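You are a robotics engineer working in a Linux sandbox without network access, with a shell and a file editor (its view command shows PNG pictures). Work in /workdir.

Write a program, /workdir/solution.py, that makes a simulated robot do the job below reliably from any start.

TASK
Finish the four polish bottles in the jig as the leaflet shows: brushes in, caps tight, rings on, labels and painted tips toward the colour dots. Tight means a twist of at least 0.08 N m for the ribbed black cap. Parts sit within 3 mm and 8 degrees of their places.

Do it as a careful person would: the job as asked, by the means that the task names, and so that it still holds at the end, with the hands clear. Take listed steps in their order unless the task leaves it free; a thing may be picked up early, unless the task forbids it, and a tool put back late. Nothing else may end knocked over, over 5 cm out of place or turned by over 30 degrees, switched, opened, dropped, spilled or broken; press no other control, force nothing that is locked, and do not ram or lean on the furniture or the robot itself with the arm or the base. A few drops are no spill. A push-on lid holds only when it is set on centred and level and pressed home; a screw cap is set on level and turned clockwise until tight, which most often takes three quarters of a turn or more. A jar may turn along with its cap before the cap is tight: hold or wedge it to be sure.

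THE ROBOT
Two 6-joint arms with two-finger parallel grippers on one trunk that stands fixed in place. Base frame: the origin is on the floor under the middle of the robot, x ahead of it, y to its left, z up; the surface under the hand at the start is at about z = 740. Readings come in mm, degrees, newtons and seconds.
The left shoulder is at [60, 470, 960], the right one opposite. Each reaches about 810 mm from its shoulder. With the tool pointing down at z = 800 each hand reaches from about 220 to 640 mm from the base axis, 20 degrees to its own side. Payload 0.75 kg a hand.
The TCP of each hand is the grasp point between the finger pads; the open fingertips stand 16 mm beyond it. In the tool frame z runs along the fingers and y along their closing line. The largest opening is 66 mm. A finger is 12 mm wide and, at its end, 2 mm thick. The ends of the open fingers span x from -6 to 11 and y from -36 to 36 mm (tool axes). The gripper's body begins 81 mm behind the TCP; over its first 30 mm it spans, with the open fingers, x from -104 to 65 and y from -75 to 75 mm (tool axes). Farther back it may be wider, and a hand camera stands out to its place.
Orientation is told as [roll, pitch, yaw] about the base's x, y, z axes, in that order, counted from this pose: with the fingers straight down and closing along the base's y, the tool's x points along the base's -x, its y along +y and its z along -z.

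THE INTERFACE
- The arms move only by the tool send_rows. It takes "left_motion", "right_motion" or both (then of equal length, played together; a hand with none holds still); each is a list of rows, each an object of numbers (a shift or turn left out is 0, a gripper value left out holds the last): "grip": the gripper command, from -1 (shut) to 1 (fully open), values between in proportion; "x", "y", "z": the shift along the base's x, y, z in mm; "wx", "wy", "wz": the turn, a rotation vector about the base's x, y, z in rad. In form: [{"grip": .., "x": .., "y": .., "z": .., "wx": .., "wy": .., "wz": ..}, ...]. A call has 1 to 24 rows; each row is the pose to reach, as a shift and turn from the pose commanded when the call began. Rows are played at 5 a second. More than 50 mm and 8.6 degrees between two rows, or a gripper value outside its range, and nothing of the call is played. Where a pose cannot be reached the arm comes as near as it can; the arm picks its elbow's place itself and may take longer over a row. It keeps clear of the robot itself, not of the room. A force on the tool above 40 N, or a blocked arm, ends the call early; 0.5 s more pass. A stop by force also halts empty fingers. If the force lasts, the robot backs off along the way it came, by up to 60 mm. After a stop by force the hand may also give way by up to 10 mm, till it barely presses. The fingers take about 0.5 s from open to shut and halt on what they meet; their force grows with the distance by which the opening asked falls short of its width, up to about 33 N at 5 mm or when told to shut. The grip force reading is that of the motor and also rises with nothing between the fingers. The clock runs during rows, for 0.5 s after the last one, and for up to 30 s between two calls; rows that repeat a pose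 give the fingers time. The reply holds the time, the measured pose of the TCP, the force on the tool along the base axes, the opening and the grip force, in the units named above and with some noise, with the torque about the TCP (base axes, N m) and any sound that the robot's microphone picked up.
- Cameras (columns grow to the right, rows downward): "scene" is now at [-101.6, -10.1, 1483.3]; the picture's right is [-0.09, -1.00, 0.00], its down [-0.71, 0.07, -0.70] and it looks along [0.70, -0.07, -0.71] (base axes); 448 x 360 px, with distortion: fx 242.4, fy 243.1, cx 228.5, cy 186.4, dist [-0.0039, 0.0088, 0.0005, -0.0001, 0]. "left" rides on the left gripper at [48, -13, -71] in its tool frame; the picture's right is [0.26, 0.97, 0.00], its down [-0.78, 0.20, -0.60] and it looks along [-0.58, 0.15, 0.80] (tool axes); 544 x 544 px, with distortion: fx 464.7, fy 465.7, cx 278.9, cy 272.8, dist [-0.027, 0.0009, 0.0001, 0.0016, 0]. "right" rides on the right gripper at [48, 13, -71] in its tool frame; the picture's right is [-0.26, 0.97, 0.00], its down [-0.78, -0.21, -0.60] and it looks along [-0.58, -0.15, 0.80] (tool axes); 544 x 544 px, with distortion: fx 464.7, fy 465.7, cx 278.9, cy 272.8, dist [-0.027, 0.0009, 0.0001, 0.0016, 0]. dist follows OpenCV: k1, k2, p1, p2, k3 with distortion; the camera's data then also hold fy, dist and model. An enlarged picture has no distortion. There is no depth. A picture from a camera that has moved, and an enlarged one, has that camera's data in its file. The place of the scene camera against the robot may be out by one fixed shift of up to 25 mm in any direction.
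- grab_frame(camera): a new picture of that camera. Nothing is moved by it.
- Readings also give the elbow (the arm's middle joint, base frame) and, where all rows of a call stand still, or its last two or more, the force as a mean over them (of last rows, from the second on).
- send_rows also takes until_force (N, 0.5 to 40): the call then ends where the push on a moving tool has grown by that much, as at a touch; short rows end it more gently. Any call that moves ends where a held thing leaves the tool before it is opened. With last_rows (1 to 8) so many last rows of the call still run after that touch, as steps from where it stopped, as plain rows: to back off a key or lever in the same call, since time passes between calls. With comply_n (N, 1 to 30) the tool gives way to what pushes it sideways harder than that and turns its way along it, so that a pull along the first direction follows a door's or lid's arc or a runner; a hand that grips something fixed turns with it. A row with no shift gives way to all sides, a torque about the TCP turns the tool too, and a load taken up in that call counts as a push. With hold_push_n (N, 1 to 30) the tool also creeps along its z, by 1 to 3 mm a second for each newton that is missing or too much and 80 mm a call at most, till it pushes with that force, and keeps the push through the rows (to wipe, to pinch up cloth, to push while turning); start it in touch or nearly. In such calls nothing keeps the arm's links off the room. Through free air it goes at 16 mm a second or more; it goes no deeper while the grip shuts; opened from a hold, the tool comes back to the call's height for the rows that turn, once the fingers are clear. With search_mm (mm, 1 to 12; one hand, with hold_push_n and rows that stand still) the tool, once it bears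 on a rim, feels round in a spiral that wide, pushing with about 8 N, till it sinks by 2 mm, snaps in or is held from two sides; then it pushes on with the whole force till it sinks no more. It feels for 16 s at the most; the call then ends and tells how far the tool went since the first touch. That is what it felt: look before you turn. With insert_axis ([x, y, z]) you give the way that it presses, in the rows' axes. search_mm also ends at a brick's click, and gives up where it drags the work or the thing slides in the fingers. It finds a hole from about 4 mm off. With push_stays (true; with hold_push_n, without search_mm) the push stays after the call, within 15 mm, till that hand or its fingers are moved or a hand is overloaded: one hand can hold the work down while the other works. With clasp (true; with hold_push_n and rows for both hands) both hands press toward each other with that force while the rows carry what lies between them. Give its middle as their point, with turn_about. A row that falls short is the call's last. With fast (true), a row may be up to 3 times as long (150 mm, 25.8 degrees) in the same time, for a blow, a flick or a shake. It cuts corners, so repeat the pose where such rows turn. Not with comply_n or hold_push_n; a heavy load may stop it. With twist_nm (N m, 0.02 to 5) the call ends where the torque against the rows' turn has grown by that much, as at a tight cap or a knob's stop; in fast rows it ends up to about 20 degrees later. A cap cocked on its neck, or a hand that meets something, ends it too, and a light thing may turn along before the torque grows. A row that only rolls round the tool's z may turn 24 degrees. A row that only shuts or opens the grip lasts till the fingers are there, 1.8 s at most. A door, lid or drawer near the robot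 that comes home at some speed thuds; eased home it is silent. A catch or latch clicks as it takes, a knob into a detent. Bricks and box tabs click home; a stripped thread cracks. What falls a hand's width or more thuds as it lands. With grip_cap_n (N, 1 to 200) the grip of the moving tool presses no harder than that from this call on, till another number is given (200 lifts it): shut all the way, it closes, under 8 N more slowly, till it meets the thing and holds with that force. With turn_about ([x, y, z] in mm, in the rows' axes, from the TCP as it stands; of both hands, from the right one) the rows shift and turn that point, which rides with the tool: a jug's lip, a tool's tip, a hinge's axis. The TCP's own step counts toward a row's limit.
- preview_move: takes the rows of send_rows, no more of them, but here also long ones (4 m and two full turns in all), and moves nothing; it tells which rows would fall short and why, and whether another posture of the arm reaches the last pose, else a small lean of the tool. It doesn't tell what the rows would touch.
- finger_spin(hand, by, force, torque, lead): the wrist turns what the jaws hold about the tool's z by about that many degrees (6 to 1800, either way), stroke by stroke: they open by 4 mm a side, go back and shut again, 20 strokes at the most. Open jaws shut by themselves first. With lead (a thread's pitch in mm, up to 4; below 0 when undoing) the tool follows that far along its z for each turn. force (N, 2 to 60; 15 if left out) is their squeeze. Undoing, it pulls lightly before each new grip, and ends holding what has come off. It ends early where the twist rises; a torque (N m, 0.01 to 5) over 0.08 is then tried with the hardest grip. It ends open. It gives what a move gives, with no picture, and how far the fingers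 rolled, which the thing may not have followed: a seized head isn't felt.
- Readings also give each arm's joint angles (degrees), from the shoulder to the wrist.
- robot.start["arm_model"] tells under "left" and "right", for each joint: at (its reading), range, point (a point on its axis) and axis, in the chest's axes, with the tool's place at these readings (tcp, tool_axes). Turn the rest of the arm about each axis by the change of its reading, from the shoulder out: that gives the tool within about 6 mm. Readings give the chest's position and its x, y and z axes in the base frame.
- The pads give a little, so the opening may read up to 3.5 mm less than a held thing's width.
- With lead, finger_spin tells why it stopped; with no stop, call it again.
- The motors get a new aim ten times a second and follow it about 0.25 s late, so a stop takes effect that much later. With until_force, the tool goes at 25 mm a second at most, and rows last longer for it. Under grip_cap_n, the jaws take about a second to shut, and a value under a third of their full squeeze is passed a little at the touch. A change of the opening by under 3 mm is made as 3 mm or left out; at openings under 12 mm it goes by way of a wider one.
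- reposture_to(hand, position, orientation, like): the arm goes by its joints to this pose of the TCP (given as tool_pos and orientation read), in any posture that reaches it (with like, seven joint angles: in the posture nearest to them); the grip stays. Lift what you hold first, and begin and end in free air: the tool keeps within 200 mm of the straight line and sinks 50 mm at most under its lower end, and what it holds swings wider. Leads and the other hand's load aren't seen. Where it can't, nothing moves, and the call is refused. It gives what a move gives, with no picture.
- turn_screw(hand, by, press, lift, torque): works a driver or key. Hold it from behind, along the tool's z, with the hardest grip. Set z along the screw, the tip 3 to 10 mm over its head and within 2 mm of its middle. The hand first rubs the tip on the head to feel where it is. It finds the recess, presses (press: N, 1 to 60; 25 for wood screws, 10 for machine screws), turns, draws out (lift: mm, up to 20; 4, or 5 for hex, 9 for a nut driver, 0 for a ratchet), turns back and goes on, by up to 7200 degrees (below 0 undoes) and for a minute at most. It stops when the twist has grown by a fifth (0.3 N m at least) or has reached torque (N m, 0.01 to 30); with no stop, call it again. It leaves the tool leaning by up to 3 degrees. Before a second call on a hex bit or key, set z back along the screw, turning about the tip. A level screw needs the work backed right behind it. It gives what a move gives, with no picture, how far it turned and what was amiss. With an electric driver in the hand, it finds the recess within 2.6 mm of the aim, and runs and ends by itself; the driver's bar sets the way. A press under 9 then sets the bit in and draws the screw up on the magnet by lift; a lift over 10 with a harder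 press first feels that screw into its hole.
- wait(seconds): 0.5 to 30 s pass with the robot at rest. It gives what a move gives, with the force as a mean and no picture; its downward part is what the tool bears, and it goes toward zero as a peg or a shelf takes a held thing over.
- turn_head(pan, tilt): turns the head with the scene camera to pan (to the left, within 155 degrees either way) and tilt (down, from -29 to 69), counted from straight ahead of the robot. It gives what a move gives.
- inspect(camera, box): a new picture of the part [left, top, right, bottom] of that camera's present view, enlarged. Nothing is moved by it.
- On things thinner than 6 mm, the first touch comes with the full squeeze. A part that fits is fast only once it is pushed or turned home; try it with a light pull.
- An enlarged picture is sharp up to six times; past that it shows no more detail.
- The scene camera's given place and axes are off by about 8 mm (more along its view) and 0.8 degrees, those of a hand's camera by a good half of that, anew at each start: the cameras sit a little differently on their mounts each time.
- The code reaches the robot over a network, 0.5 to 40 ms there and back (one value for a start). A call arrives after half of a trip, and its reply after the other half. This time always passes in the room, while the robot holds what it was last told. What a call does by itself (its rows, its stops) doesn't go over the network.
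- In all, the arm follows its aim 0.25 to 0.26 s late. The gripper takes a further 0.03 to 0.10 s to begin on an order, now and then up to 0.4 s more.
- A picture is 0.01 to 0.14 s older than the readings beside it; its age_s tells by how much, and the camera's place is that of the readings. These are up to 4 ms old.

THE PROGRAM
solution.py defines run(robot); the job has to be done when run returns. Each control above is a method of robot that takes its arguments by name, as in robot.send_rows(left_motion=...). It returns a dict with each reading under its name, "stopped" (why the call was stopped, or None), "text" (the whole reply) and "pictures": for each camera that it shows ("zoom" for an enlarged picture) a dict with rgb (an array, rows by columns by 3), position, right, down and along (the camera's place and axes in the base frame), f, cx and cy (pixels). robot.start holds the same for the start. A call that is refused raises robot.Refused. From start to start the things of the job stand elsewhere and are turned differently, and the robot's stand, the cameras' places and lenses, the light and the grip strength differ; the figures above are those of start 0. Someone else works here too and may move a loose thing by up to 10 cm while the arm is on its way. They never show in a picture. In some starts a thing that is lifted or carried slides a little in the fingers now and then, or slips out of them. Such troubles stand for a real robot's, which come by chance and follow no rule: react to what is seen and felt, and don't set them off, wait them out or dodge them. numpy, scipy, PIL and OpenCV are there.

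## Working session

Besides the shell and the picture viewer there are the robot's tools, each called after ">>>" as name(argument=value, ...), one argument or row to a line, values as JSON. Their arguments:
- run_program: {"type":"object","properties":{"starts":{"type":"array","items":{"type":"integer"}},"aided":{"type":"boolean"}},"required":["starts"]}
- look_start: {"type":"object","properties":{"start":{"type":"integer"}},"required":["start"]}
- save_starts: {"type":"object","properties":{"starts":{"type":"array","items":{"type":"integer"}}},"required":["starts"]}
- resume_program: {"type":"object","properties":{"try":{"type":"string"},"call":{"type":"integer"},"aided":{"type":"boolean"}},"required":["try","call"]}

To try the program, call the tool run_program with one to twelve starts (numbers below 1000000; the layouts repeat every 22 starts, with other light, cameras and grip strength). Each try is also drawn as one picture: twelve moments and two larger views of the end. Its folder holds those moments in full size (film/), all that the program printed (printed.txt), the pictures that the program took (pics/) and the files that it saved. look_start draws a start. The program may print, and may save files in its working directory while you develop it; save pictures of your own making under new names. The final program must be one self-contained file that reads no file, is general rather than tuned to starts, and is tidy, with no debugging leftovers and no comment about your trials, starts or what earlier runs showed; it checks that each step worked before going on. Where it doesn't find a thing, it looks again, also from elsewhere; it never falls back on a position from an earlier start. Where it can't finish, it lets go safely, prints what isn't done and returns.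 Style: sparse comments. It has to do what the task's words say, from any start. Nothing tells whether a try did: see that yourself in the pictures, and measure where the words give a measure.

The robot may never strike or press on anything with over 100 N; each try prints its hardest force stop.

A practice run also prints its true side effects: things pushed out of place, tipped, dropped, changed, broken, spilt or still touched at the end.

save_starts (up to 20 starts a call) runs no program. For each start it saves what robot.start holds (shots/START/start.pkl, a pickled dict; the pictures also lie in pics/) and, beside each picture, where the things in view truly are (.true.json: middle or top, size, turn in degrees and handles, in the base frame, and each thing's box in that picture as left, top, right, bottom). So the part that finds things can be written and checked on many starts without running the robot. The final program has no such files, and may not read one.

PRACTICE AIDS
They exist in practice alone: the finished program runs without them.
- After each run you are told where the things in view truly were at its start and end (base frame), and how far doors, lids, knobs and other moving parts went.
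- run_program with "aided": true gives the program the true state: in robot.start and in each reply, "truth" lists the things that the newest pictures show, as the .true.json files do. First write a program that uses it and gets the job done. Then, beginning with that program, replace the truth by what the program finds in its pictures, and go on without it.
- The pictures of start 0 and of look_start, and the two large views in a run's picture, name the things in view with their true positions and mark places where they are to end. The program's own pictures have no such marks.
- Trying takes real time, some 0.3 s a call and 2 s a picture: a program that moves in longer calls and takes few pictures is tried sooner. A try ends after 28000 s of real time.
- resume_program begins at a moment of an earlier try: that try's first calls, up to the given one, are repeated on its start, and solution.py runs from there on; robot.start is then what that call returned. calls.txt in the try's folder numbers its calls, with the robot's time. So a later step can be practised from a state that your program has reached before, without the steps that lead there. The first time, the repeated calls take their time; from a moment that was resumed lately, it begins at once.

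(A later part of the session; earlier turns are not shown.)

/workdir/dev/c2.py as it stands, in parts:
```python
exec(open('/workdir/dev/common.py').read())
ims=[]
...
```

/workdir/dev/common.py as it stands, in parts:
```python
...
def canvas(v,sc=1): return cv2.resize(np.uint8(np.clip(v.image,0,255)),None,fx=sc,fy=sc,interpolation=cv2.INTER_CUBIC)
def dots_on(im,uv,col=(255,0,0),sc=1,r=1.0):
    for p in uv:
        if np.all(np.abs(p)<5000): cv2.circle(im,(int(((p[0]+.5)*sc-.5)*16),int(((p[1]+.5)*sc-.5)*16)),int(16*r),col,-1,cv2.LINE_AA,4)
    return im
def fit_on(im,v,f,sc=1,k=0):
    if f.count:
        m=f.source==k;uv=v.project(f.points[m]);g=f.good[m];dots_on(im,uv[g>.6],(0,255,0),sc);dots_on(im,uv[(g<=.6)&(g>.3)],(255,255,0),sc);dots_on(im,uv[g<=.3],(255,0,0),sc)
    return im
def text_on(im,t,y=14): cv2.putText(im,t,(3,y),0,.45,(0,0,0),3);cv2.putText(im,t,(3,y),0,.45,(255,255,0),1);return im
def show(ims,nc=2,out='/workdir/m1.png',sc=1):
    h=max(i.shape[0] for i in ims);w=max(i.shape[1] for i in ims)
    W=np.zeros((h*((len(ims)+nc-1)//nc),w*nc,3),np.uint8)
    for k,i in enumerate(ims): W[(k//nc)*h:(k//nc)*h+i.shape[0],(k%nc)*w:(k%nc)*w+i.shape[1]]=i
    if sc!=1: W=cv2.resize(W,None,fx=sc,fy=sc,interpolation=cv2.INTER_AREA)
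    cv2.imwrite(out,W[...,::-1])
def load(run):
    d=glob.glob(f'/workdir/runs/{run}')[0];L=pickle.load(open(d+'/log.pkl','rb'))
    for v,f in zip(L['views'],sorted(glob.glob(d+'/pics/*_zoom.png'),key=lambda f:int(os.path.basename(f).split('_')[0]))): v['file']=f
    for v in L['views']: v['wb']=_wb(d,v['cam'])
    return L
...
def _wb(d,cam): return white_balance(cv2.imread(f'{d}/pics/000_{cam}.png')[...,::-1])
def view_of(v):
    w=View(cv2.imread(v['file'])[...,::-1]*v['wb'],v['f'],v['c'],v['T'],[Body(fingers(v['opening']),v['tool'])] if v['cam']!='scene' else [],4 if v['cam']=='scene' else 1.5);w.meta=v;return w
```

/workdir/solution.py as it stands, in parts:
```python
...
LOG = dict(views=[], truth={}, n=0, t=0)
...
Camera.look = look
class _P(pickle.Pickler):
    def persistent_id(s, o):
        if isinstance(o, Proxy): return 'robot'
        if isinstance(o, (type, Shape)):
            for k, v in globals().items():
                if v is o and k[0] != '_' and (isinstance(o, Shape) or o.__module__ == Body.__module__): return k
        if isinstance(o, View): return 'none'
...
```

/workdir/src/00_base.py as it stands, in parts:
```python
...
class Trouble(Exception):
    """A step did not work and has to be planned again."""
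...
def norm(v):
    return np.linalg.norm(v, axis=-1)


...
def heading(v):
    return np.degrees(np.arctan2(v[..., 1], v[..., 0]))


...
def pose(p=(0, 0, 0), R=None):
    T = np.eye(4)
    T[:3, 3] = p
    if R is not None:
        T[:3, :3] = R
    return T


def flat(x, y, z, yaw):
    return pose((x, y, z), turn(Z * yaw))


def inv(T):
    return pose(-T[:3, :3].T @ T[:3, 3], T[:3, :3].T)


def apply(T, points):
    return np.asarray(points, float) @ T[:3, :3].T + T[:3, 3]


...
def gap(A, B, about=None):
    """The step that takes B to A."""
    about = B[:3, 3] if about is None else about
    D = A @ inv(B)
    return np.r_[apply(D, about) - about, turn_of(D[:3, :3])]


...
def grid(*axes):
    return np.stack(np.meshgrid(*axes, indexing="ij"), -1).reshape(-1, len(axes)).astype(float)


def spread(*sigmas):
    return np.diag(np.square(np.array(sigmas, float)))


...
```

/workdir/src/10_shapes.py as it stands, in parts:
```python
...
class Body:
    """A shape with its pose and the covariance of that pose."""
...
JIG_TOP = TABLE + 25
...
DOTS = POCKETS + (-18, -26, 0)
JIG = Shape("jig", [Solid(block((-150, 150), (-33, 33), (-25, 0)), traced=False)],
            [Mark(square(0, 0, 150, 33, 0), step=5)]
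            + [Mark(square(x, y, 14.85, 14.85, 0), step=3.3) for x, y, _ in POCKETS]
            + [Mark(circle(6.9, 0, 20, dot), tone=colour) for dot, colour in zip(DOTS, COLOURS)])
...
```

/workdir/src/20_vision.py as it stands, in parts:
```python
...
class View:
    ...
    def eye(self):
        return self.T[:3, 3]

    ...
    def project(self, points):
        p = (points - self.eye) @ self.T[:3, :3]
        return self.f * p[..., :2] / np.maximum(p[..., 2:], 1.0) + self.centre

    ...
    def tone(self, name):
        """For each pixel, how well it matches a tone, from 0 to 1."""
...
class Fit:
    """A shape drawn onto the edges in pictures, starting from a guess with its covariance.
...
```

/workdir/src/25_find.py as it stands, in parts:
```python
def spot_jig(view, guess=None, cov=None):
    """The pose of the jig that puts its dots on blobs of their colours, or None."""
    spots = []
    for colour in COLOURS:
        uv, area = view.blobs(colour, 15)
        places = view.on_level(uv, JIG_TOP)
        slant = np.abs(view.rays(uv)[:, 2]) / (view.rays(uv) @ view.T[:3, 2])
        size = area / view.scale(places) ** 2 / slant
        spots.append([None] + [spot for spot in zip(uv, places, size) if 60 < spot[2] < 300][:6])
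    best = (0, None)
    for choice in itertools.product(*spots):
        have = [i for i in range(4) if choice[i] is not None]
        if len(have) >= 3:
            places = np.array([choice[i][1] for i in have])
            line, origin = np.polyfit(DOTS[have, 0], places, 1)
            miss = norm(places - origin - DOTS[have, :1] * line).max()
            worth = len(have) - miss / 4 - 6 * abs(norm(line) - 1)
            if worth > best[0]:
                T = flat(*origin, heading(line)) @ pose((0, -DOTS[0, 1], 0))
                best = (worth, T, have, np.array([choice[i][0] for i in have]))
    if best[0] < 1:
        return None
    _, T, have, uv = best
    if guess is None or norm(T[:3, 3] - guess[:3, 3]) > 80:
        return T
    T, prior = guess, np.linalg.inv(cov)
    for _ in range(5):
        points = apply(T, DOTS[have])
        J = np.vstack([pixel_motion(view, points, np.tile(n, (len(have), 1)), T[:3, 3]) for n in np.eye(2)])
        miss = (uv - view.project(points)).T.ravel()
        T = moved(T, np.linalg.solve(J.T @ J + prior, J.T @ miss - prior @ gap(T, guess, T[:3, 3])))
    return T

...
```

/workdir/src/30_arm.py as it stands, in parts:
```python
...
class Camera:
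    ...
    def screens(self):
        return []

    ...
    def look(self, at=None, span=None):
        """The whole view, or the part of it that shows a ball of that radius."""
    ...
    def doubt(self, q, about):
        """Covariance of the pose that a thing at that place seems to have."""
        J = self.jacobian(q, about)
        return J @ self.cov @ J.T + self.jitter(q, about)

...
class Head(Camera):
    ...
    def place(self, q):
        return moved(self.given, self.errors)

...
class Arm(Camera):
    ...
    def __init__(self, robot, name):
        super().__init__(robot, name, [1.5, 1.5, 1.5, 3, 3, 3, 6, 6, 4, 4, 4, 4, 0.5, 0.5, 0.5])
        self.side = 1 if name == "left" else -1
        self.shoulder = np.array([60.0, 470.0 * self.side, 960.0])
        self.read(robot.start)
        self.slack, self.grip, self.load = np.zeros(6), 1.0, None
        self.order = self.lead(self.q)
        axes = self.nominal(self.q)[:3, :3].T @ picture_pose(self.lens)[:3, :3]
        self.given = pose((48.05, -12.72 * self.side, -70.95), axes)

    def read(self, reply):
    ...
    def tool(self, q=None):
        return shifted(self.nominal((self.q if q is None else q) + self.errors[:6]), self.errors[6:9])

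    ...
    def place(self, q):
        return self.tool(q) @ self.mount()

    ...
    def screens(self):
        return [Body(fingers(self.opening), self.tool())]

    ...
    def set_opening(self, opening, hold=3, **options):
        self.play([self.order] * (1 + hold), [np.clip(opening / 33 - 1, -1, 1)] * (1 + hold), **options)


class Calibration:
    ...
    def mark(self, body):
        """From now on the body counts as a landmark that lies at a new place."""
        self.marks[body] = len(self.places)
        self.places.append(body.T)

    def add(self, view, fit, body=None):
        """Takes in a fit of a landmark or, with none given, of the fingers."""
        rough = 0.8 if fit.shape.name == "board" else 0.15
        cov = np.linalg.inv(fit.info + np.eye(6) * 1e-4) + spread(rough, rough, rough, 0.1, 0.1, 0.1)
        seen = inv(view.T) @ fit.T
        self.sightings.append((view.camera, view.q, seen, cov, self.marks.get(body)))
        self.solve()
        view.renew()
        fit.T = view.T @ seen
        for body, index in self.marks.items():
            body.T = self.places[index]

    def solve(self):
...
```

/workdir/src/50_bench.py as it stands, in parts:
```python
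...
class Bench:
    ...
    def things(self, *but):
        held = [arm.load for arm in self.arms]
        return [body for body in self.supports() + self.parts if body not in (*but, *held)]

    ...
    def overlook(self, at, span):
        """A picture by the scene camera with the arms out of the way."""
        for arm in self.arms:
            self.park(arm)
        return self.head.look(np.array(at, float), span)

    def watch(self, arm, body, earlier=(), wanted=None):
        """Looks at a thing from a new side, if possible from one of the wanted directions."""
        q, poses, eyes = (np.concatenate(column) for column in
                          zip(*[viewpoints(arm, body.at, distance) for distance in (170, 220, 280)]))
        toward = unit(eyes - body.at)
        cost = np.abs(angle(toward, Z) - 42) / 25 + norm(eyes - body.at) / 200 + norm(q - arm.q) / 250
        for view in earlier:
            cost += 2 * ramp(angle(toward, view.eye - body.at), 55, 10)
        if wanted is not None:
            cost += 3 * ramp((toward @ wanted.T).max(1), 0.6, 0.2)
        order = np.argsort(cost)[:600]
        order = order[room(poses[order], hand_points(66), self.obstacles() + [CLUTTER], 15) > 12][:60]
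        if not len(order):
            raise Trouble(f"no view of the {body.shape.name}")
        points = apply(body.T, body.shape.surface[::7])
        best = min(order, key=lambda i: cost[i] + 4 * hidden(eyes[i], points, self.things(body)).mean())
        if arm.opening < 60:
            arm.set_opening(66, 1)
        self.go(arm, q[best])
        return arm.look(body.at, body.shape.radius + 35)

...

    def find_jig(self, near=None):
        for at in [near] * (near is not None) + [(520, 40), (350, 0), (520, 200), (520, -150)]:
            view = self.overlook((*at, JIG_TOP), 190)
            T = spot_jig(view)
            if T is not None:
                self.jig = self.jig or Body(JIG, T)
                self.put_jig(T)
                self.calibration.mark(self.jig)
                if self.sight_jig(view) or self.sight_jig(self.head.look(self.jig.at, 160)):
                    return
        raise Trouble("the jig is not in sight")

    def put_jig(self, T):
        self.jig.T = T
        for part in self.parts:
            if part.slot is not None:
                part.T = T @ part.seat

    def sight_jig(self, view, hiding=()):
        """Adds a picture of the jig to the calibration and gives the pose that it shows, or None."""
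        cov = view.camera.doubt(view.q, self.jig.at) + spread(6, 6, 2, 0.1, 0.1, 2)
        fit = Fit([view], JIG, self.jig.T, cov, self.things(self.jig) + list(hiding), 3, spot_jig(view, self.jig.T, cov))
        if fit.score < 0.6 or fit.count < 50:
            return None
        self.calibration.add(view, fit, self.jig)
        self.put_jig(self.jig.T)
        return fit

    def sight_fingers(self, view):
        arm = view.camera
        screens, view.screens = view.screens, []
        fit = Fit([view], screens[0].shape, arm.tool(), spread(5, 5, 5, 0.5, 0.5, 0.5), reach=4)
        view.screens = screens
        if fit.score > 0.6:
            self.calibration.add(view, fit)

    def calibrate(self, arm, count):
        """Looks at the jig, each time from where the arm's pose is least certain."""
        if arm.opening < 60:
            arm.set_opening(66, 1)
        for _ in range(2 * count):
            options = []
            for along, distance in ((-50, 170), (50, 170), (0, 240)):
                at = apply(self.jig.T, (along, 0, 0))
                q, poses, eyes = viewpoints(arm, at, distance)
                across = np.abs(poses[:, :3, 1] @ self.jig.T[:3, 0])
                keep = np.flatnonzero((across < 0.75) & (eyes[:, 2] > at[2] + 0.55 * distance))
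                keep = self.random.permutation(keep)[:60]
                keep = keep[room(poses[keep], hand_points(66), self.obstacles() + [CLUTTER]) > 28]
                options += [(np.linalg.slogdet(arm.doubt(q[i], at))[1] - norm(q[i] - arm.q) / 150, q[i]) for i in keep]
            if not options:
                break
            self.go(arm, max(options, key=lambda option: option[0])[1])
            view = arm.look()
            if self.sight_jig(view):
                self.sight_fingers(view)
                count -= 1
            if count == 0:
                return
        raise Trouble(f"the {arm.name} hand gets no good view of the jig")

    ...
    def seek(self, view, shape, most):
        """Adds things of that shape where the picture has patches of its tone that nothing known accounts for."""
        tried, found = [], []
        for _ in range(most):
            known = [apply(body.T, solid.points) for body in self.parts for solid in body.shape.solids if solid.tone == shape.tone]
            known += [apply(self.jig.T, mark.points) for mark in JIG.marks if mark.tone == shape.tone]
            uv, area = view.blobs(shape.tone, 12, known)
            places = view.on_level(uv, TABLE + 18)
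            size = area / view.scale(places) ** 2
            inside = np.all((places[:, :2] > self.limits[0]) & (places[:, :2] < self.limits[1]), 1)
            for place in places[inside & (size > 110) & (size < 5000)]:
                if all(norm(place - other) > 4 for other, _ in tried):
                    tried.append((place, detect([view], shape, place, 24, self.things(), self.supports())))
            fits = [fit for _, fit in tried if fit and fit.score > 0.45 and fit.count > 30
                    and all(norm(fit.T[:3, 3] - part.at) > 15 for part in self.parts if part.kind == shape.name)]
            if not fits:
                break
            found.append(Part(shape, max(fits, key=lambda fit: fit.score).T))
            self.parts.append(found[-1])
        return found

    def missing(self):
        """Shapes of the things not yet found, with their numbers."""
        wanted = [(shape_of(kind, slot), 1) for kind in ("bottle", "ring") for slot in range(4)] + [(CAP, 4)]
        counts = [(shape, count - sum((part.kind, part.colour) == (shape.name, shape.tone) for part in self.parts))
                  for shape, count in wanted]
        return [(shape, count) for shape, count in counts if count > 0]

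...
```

```bash
cd /workdir; cat > lg <<'E'
#!/bin/bash
# lg N [pattern]: logs of run N (default: latest)
n=${1:-$(ls /workdir/runs | sort -n | tail -1 | cut -d_ -f1)}
for d in /workdir/runs/${n}_*; do echo "## $(basename $d)"; grep -E "${2:-.}" $d/log.txt | tr -s ' ' | cut -c1-${W:-220}; done
E
chmod +x lg; ./lg
```

```text
## 017_start1
[3 6s v1] find_jig (542.6,130.9,765.0) yaw 13 tilt 0.0 remote 340
[16 40s v6] sight_jig right 0.95 n355 res [ 1.85 -1.56 0.91 0.26 -0.78 0.32]
[18 44s v7] sight_jig right 0.92 n366 res [ 6.17 -4.12 3.6 0.81 -1.23 0.23]
[24 53s v11] find_boards (581.6,319.9,748.0) yaw -180 tilt 0.0 | (583.0,-243.3,748.0) yaw -0 tilt 0.0
[26 53s v13] survey missing []
[26 53s v13] == checkpoint prepared real 38 cpu 12
[26 53s v13] pin-bottle (618.8,282.4,765.4) yaw 178 tilt 0.1
[26 53s v13] tea-bottle (478.3,279.3,772.1) yaw -1 tilt 0.3
[26 53s v13] pur-bottle (672.7,250.4,771.6) yaw 66 tilt 0.1
[26 53s v13] ora-bottle (544.8,279.3,772.2) yaw -1 tilt 0.2
[26 53s v13] pin-ring (555.8,356.4,753.0) yaw -89 tilt 0.1
[26 53s v13] tea-ring (689.9,388.4,752.8) yaw -1 tilt 0.2
[26 53s v13] pur-ring (488.8,356.2,752.8) yaw -90 tilt 0.1
[26 53s v13] ora-ring (622.1,356.3,753.1) yaw -89 tilt 0.1
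[26 53s v13] bla-cap (661.6,246.6,757.8) yaw -43 tilt 90.0
[26 53s v13] bla-cap (499.8,-292.5,757.6) yaw -29 tilt 90.0
[26 53s v13] bla-cap (460.9,-336.3,749.7) yaw 53 tilt 90.0
[26 53s v13] bla-cap (495.0,-150.6,750.0) yaw 104 tilt 90.0
[43 91s v15] sight_jig scene 0.93 n370 res [-0.76 0.03 2.11 0.06 -0.09 -0.03]
[43 91s v15] find_jig (419.4,7.8,765.0) yaw 31 tilt 0.0 remote 121
[43 91s v15] pull left slot 0 to [332.17 -57.95]
[45 97s v16] sight_jig left FAILED
[47 102s v17] find_jig (419.6,8.1,765.0) yaw 31 tilt 0.0 remote 121
[47 102s v17] pull left slot 3 to [484.71 80.52]
[49 107s v18] sight_jig left FAILED
[51 112s v19] find_jig (419.6,8.1,765.0) yaw 31 tilt 0.0 remote 121
[51 112s v19] pull left slot 3 to [395.08 96.83]
[53 118s v20] sight_jig left FAILED
[55 122s v21] find_jig (419.6,8.1,765.0) yaw 31 tilt 0.0 remote 121
[55 122s v21] pull left slot 3 to [394.99 96.83]
[57 128s v22] sight_jig left FAILED
[59 133s v23] find_jig (419.6,8.1,765.0) yaw 31 tilt 0.0 remote 121
[59 133s v23] pull left slot 3 to [395.01 96.85]
[61 139s v24] sight_jig left FAILED
[63 144s v25] find_jig (419.6,8.1,765.0) yaw 31 tilt 0.0 remote 121
[63 144s v25] pull left slot 3 to [395.03 96.87]
[65 150s v26] sight_jig left FAILED
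[67 154s v27] find_jig (419.7,8.1,765.0) yaw 31 tilt 0.0 remote 121
[67 154s v27] pull left slot 3 to [395.05 96.87]
[78 178s v32] sight_jig right 0.84 n295 res [-4.48 0.38 -1.54 -0.39 0.23 -0.15]
[81 186s v33] == checkpoint near real 96 cpu 22
[81 186s v33] [-0.48 0.14 0.23 1.87 0.25 -4.5 -1.09 4.54 1.04 -2.06 5.2 2.6 -0.58 -0.21 -0.06]
[81 186s v33] [ 0.87 0.74 -0.57 -2.98 2.55 -2.77 2.33 -5.21 10.36 -2.59 0.43 10.63 -0.78 0.48 1.73]
## 017_start13
[3 6s v1] find_jig (517.9,122.3,765.0) yaw -9 tilt 0.0 remote 294
[27 62s v11] find_boards (588.4,315.8,748.0) yaw 0 tilt 0.0 | (573.1,-240.8,748.0) yaw -180 tilt 0.0
[28 62s v12] survey missing []
[28 62s v12] == checkpoint prepared real 35 cpu 11
[28 62s v12] pin-bottle (588.6,203.5,754.4) yaw 118 tilt 90.1
[28 62s v12] tea-bottle (543.7,289.8,771.4) yaw 79 tilt 0.3
[28 62s v12] pur-bottle (687.6,204.3,753.5) yaw 160 tilt 90.0
[28 62s v12] ora-bottle (503.8,220.3,766.7) yaw -40 tilt 18.9
[28 62s v12] pin-ring (559.9,351.0,753.0) yaw -89 tilt 0.1
[28 62s v12] tea-ring (724.6,371.1,751.0) yaw 172 tilt 28.7
[28 62s v12] pur-ring (659.9,374.6,752.8) yaw -41 tilt 0.1
[28 62s v12] ora-ring (586.6,399.2,749.7) yaw -90 tilt 22.0
[28 62s v12] bla-cap (672.8,215.4,749.9) yaw -85 tilt 90.0
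[28 62s v12] bla-cap (563.4,225.6,749.8) yaw 159 tilt 90.0
[28 62s v12] bla-cap (537.2,291.5,755.9) yaw 84 tilt 68.2
[28 62s v12] bla-cap (645.3,369.2,757.9) yaw -137 tilt 90.0
[30 78s v13] sight_jig left FAILED
[32 82s v14] find_jig (526.4,127.7,765.0) yaw -8 tilt 0.0 remote 309
[32 82s v14] pull left slot 2 to [389.31 25.56]
[34 88s v15] sight_jig left FAILED
[36 93s v16] find_jig (526.4,127.7,765.0) yaw -8 tilt 0.0 remote 309
[36 93s v16] pull left slot 2 to [389.29 25.49]
[38 99s v17] sight_jig left FAILED
[40 104s v18] find_jig (526.4,127.7,765.0) yaw -8 tilt 0.0 remote 309
[40 104s v18] pull left slot 2 to [389.25 25.48]
[42 110s v19] sight_jig left FAILED
[44 114s v20] find_jig (526.4,127.7,765.0) yaw -8 tilt 0.0 remote 309
[44 114s v20] pull left slot 2 to [389.21 25.47]
[46 120s v21] sight_jig left FAILED
[48 125s v22] find_jig (526.4,127.7,765.0) yaw -8 tilt 0.0 remote 309
[48 125s v22] pull left slot 2 to [389.22 25.46]
[65 153s v24] find_jig (346.3,35.4,765.0) yaw -22 tilt 0.0 remote 132
[65 153s v24] pull left slot 2 to [389.21 25.46]
[78 175s v26] find_jig (372.4,59.6,765.0) yaw -36 tilt 0.0 remote 76
[78 175s v26] pull left slot 0 to [286.42 118.03]
[94 211s v32] == checkpoint near real 102 cpu 20
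[94 211s v32] [ 0.98 0.1 -0.26 -2.65 0.83 0.48 3.18 2.42 0.39 -3.69 1.85 9.68 -0.03 0.41 0.2 ]
[94 211s v32] [ 0.11 0.2 -0.47 0.26 -2.1 4.1 -4.53 -1.39 -0.56 1.82 0.32 0.42 -0.16 0.26 -0.12]
```

```bash
cd /workdir; python3 - <<'E'
s=open('dev/common.py').read()
s=s.replace("    for v in L['views']: v['wb']=_wb(d,v['cam'])","    for v in L['views']: v['wb']=v['balance'] if 'balance' in v else _wb(d,v['cam'])")
s+='''
def state(run,n):
    class U(pickle.Unpickler):
        def persistent_load(s,k): return None if k in('robot','none') else globals()[k]
    return U(open(glob.glob(f'/workdir/runs/{run}')[0]+f'/state_{n}.pkl','rb')).load()
def replay(L,i,sc=1):
    """The picture with the edge points of all the fits that were made first on it."""
    v=L['views'][i];w=view_of(v);im=canvas(w,sc);t=[]
    for name,uv,g,score in v.get('fits',[]):
        dots_on(im,uv[g>.6],(0,255,0),sc);dots_on(im,uv[(g<=.6)&(g>.3)],(255,255,0),sc);dots_on(im,uv[g<=.3],(255,0,0),sc);t.append(f'{name[:4]} {score:.2f}')
    return text_on(im,f"{i} {v['tag']} "+' '.join(t))
'''
open('dev/common.py','w').write(s)
s=open('dev/log.py').read()
s=s.replace("class _P(",'''def record(view, f):
    if f is not None and f.count and hasattr(view, 'n'):
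        m = f.source == 0; LOG['views'][view.n].setdefault('fits', []).append((f.shape.name, np.float32(view.project(f.points[m])), np.float32(f.good[m]), f.score))
_Fit = Fit.__init__
def _fit(self, views, *a, **k):
    _Fit(self, views, *a, **k)
    if sys._getframe(1).f_code.co_name not in ('at_rest', '<listcomp>', 'spot_board'): record(views[0], self)
Fit.__init__ = _fit
_detect = detect
def detect(views, *a, **k):
    f = _detect(views, *a, **k); record(views[0], f); return f
class _P(''')
open('dev/log.py','w').write(s)
E
cat > vw <<'E'
#!/usr/bin/env python3
# vw RUN i,j,k [columns] [scale]
import sys
exec(open('/workdir/dev/common.py').read())
L=load(sys.argv[1]+'*');ids=[j for p in sys.argv[2].split(',') for j in (range(int(p.split('-')[0]),int(p.split('-')[-1])+1))]
sc=float(sys.argv[4]) if len(sys.argv)>4 else .7
show([replay(L,i,sc) for i in ids],int(sys.argv[3]) if len(sys.argv)>3 else 3)
E
chmod +x vw; cat > dev/c3.py <<'E'
exec(open('/workdir/dev/common.py').read())
L=load('017_start1');B=state('017_start1',81);ims=[]
for i in (15,17,4,5,6,31):
    v=L['views'][i];cam={'left':B.left,'right':B.right}[v['cam']];v['T']=cam.place(v['q']);v['tool']=cam.tool(v['q']);w=view_of(v)
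    T=B.jig.T if i>10 else B.calibration.places[0];cov=spread(6,6,2,.3,.3,2)
    s=spot_jig(w,T,cov);f=Fit([w],JIG,T,cov,[],3,s);im=fit_on(canvas(w,.75),w,f,.75)
    sc,w.screens=w.screens,[];g=Fit([w],sc[0].shape,v['tool'],spread(5,5,5,.5,.5,.5),reach=4);fit_on(im,w,g,.75)
    print(i,s is not None,'%.2f'%f.score,f.count,gap(f.T,T),'fingers %.2f'%g.score,g.count,gap(inv(v['tool'])@g.T,np.eye(4)));ims.append(im)
show(ims,3)
E
python3 dev/c3.py
```

```text
15 True 0.11 161 [182.8   32.56  76.09  -0.25  -0.72  -9.37] fingers 0.97 74 [ 0.04  0.05 -0.05  0.08 -0.    0.07]
17 True 0.16 170 [182.69  19.37  70.73  -0.05  -0.97  -6.61] fingers 0.97 74 [ 0.04  0.05 -0.05  0.09 -0.    0.07]
4 True 0.95 313 [-1.73  2.96  0.57  0.14  0.24 -0.21] fingers 0.89 60 [ 0.05 -0.35 -0.03 -0.56 -0.22 -0.38]
5 True 0.95 355 [ 0.76 -1.35  0.42  0.46 -0.5   0.45] fingers 0.63 57 [ 0.29 -0.36 -0.77 -0.1   0.19 -0.25]
6 True 0.93 366 [ 6.71 -4.33  3.87  0.65 -1.35  0.61] fingers 0.89 59 [ 0.08 -0.33 -0.12 -0.56 -0.2  -0.37]
31 True 0.84 295 [-4.38 -0.17 -0.93 -0.55  0.38 -0.12] fingers 0.72 60 [ 0.07 -0.16 -0.19 -0.35  0.1  -0.22]
```

View /workdir/m1.png

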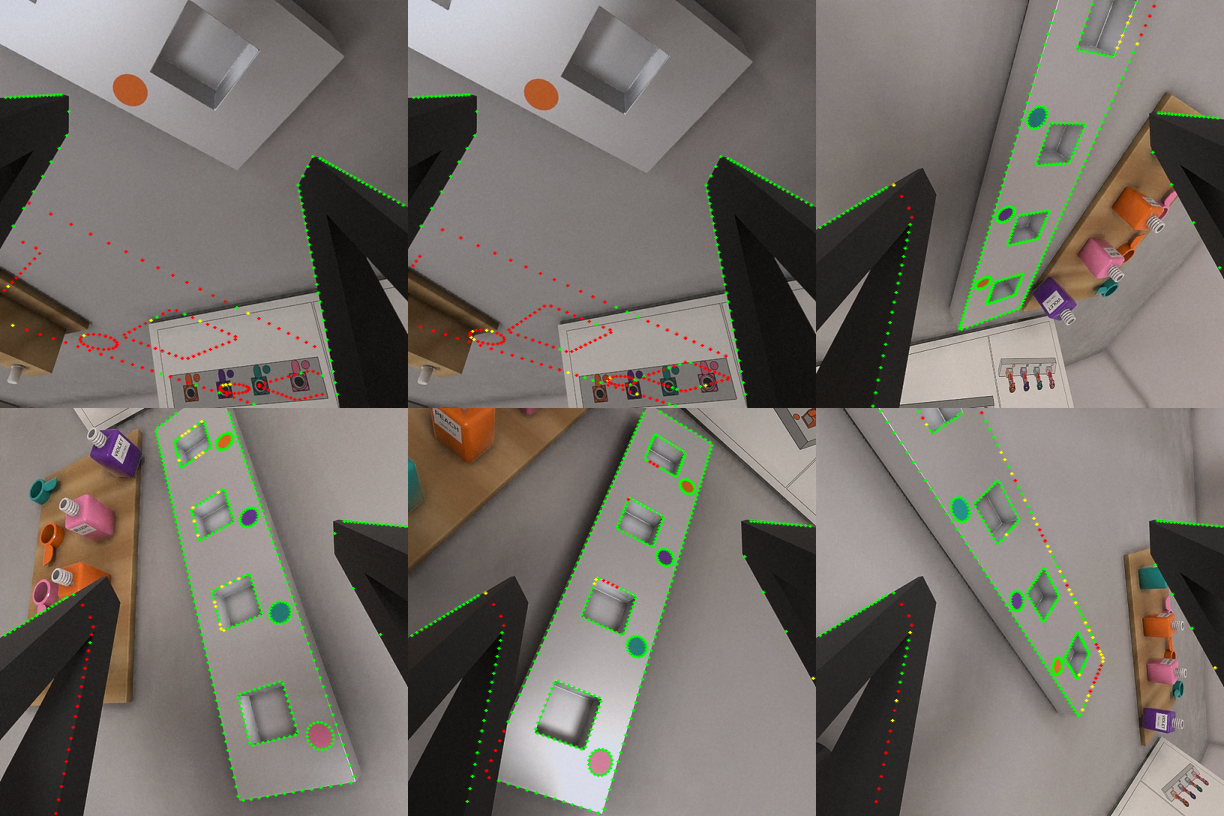

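```bash
cd /workdir; python3 - <<'E'
s=open('src/50_bench.py').read()
old=s[s.index("    def find_jig("):s.index("    def calibrate(")]
new='''    def find_jig(self, near=None):
        for at in [near] * (near is not None) + [(520, 40), (350, 0), (520, 200), (520, -150)]:
            T = spot_jig(self.overlook((*at, JIG_TOP), 190))
            if T is not None:
                self.jig = self.jig or Body(JIG, T)
                self.put_jig(T)
                self.calibration.mark(self.jig)
                if self.sight_jig(self.head.look(self.jig.at, 165), learn=True):
                    return
        raise Trouble("the jig is not in sight")

    def put_jig(self, T):
        self.jig.T = flat(*T[:2, 3], JIG_TOP, heading(T[:3, 0]))
        for part in self.parts:
            if part.slot is not None:
                part.T = self.jig.T @ part.seat

    def sight_jig(self, view, hiding=(), learn=False):
        """The fit of the jig in a picture, or None. It goes into the calibration or else into the jig's pose."""
        cov = view.camera.doubt(view.q, self.jig.at) + spread(6, 6, 1.5, 0.1, 0.1, 2)
        others = self.things(self.jig) + list(hiding)
        fit = max((Fit([view], JIG, self.jig.T, cov, others, reach, start) for start, reach in
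                   ((spot_jig(view, self.jig.T, cov), 2.5), (None, 6))), key=lambda fit: fit.score)
        if fit.score < 0.6 or fit.count < 40:
            return None
        if learn:
            self.calibration.add(view, fit, self.jig)
        self.put_jig(self.jig.T if learn else fit.T)
        return fit

    def sight_fingers(self, view):
        """Finds how the camera sits on the hand from where the fingers show."""
        arm = view.camera
        screens, view.screens = view.screens, []
        fit = max((Fit([view], screens[0].shape, arm.tool(), spread(6, 6, 6, 0.5, 0.5, 0.5), (), 3.5, arm.tool() @ pose(d))
                   for d in grid(*[(-6, 0, 6)] * 3)), key=lambda fit: fit.score)
        view.screens = screens
        if fit.score > 0.88:
            self.calibration.add(view, fit)
            arm.sighted = True

'''
s=s.replace(old,new)
s=s.replace('''            if self.sight_jig(view):
                self.sight_fingers(view)
                count -= 1
''','''            if not arm.sighted:
                self.sight_fingers(view)
            count -= bool(self.sight_jig(view, learn=True))
''')
s=s.replace('''        if arm.opening < 60:
            arm.set_opening(66, 1)
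        for _ in range(2 * count):''','''        if arm.opening < 60:
            arm.set_opening(66, 1)
        for _ in range(2 * count + 1):''')
s=s.replace('''for body in self.parts for solid in body.shape.solids if solid.tone == shape.tone]
            known += [apply(self.jig.T, mark.points) for mark in JIG.marks if mark.tone == shape.tone]''','''for body in self.parts for solid in body.shape.solids
                     if shape.tone in (solid.tone, "black")]
            known += [apply(self.jig.T, mark.points) for mark in JIG.marks[1:]]''')
s=s.replace("fit.score > 0.45 and fit.count > 30","fit.score > 0.5 and fit.count > 30")
open('src/50_bench.py','w').write(s)
s=open('src/30_arm.py').read()
s=s.replace("self.slack, self.grip, self.load = np.zeros(6), 1.0, None","self.slack, self.grip, self.sighted = np.zeros(6), 1.0, False\n        self.load = self.held = None")
s=s.replace("        self.marks[body] = len(self.places)\n","        self.marks[body] = len(self.places)\n")
s=s.replace('''        for body, index in self.marks.items():
            body.T = self.places[index]
''','''        if body:
            body.T = self.places[self.marks[body]]
''')
open('src/30_arm.py','w').write(s)
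s=open('src/25_find.py').read()
s=s.replace('''        spots.append([None] + [spot for spot in zip(uv, places, size) if 60 < spot[2] < 300][:6])''','''        near = True if guess is None else norm(places - apply(guess, DOTS[len(spots)])) < 60
        keep = (size > 60) & (size < 300) & near
        spots.append([None] + list(zip(uv[keep], places[keep]))[:6])''')
s=s.replace("    if guess is None or norm(T[:3, 3] - guess[:3, 3]) > 80:\n","    if guess is None:\n")
open('src/25_find.py','w').write(s)
E
cat > dev/c4.py <<'E'
exec(open('/workdir/dev/common.py').read())
_d=detect
def detect(views,shape,at,*a):
    f=_d(views,shape,at,*a)
    if f: print('   ',shape.name,shape.tone,np.round(at[:2]),np.round(f.T[:3,3]),'%.2f'%f.score,f.count)
    return f
for run,n,ids in (('017_start1',26,(11,12)),('017_start13',28,(11,10))):
    L=load(run);B=state(run,n);B.parts=[]
    for i in ids:
        w=view_of(L['views'][i]);print('view',i)
        for shape,count in B.missing(): B.seek(w,shape,count)
    print(B.missing())
E
python3 dev/c4.py; grep -h -A12 leaflet shots/*/pics/000_scene.true.json | tr -d ' \n' | cut -c1-500
```

```text
view 11
    bottle pink [660. 259.] [619. 282. 765.] 0.85 99
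    bottle pink [620. 282.] [612. 279. 772.] 0.81 134
    bottle pink [546. 354.] [541. 351. 762.] 0.28 105
    bottle teal [685. 381.] [668. 379. 762.] 0.28 118
    bottle teal [484. 281.] [478. 279. 772.] 0.84 135
    bottle purple [681. 254.] [673. 250. 772.] 0.77 133
    bottle purple [478. 354.] [474. 350. 762.] 0.34 106
    bottle orange [611. 354.] [604. 349. 762.] 0.31 103
    bottle orange [550. 281.] [545. 279. 772.] 0.94 134
    ring pink [546. 354.] [556. 356. 753.] 0.89 96
    ring teal [685. 381.] [690. 388. 753.] 0.81 104
    ring purple [478. 354.] [489. 356. 753.] 0.93 100
    ring orange [611. 354.] [622. 356. 753.] 0.81 94
    cap black [506. 168.] [474. 156. 775.] 0.26 102
view 12
    cap black [ 556. -186.] [ 547. -191.  756.] 0.27 34
    cap black [ 468. -154.] [ 495. -151.  750.] 0.54 105
    cap black [ 497. -291.] [ 500. -292.  758.] 0.91 74
    cap black [ 450. -329.] [ 461. -336.  750.] 0.71 91
    cap black [ 443. -318.] [ 457. -331.  750.] 0.84 30
    cap black [ 577. -163.] [ 593. -190.  754.] 0.32 50
    cap black [ 427. -155.] [ 427. -157.  752.] 0.76 73
[]
view 11
    bottle pink [584. 210.] [589. 204. 754.] 0.74 118
    bottle pink [549. 349.] [546. 345. 762.] 0.34 106
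    bottle teal [717. 372.] [694. 372. 762.] 0.36 118
    bottle teal [549. 293.] [544. 290. 771.] 0.82 134
    bottle purple [682. 209.] [688. 204. 753.] 0.86 118
    bottle purple [652. 368.] [644. 364. 762.] 0.31 102
    bottle orange [575. 394.] [564. 389. 754.] 0.31 109
    bottle orange [504. 225.] [504. 220. 767.] 0.79 135
    ring pink [549. 349.] [560. 351. 753.] 0.89 99
    ring teal [717. 372.] [725. 371. 751.] 0.89 81
    ring purple [652. 368.] [660. 375. 753.] 0.89 91
    ring orange [575. 394.] [587. 399. 750.] 0.73 86
    cap black [659. 229.] [672. 215. 750.] 0.46 63
    cap black [511. 169.] [493. 166. 750.] 0.35 27
    cap black [558. 227.] [564. 226. 750.] 0.49 59
view 10
    cap black [ 522. -244.] [ 524. -243.  758.] 0.64 99
    cap black [470. -76.] [479. -79. 750.] 0.88 88
[(<__main__.Shape object at 0x7f7634b85a90>, 2)]
```

```bash
cd /workdir; cat > dev/c5.py <<'E'
exec(open('/workdir/dev/common.py').read())
ims=[]
for run,i in (('017_start1',12),('017_start13',11)):
    L=load(run);w=view_of(L['views'][i]);im=canvas(w,1.25);m=cv2.resize(np.uint8(w.tone('black')*255),im.shape[1::-1]);ims+=[im,np.dstack([m]*3)]
show(ims,2)
E
python3 dev/c5.py
```

```text
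(no output)
```

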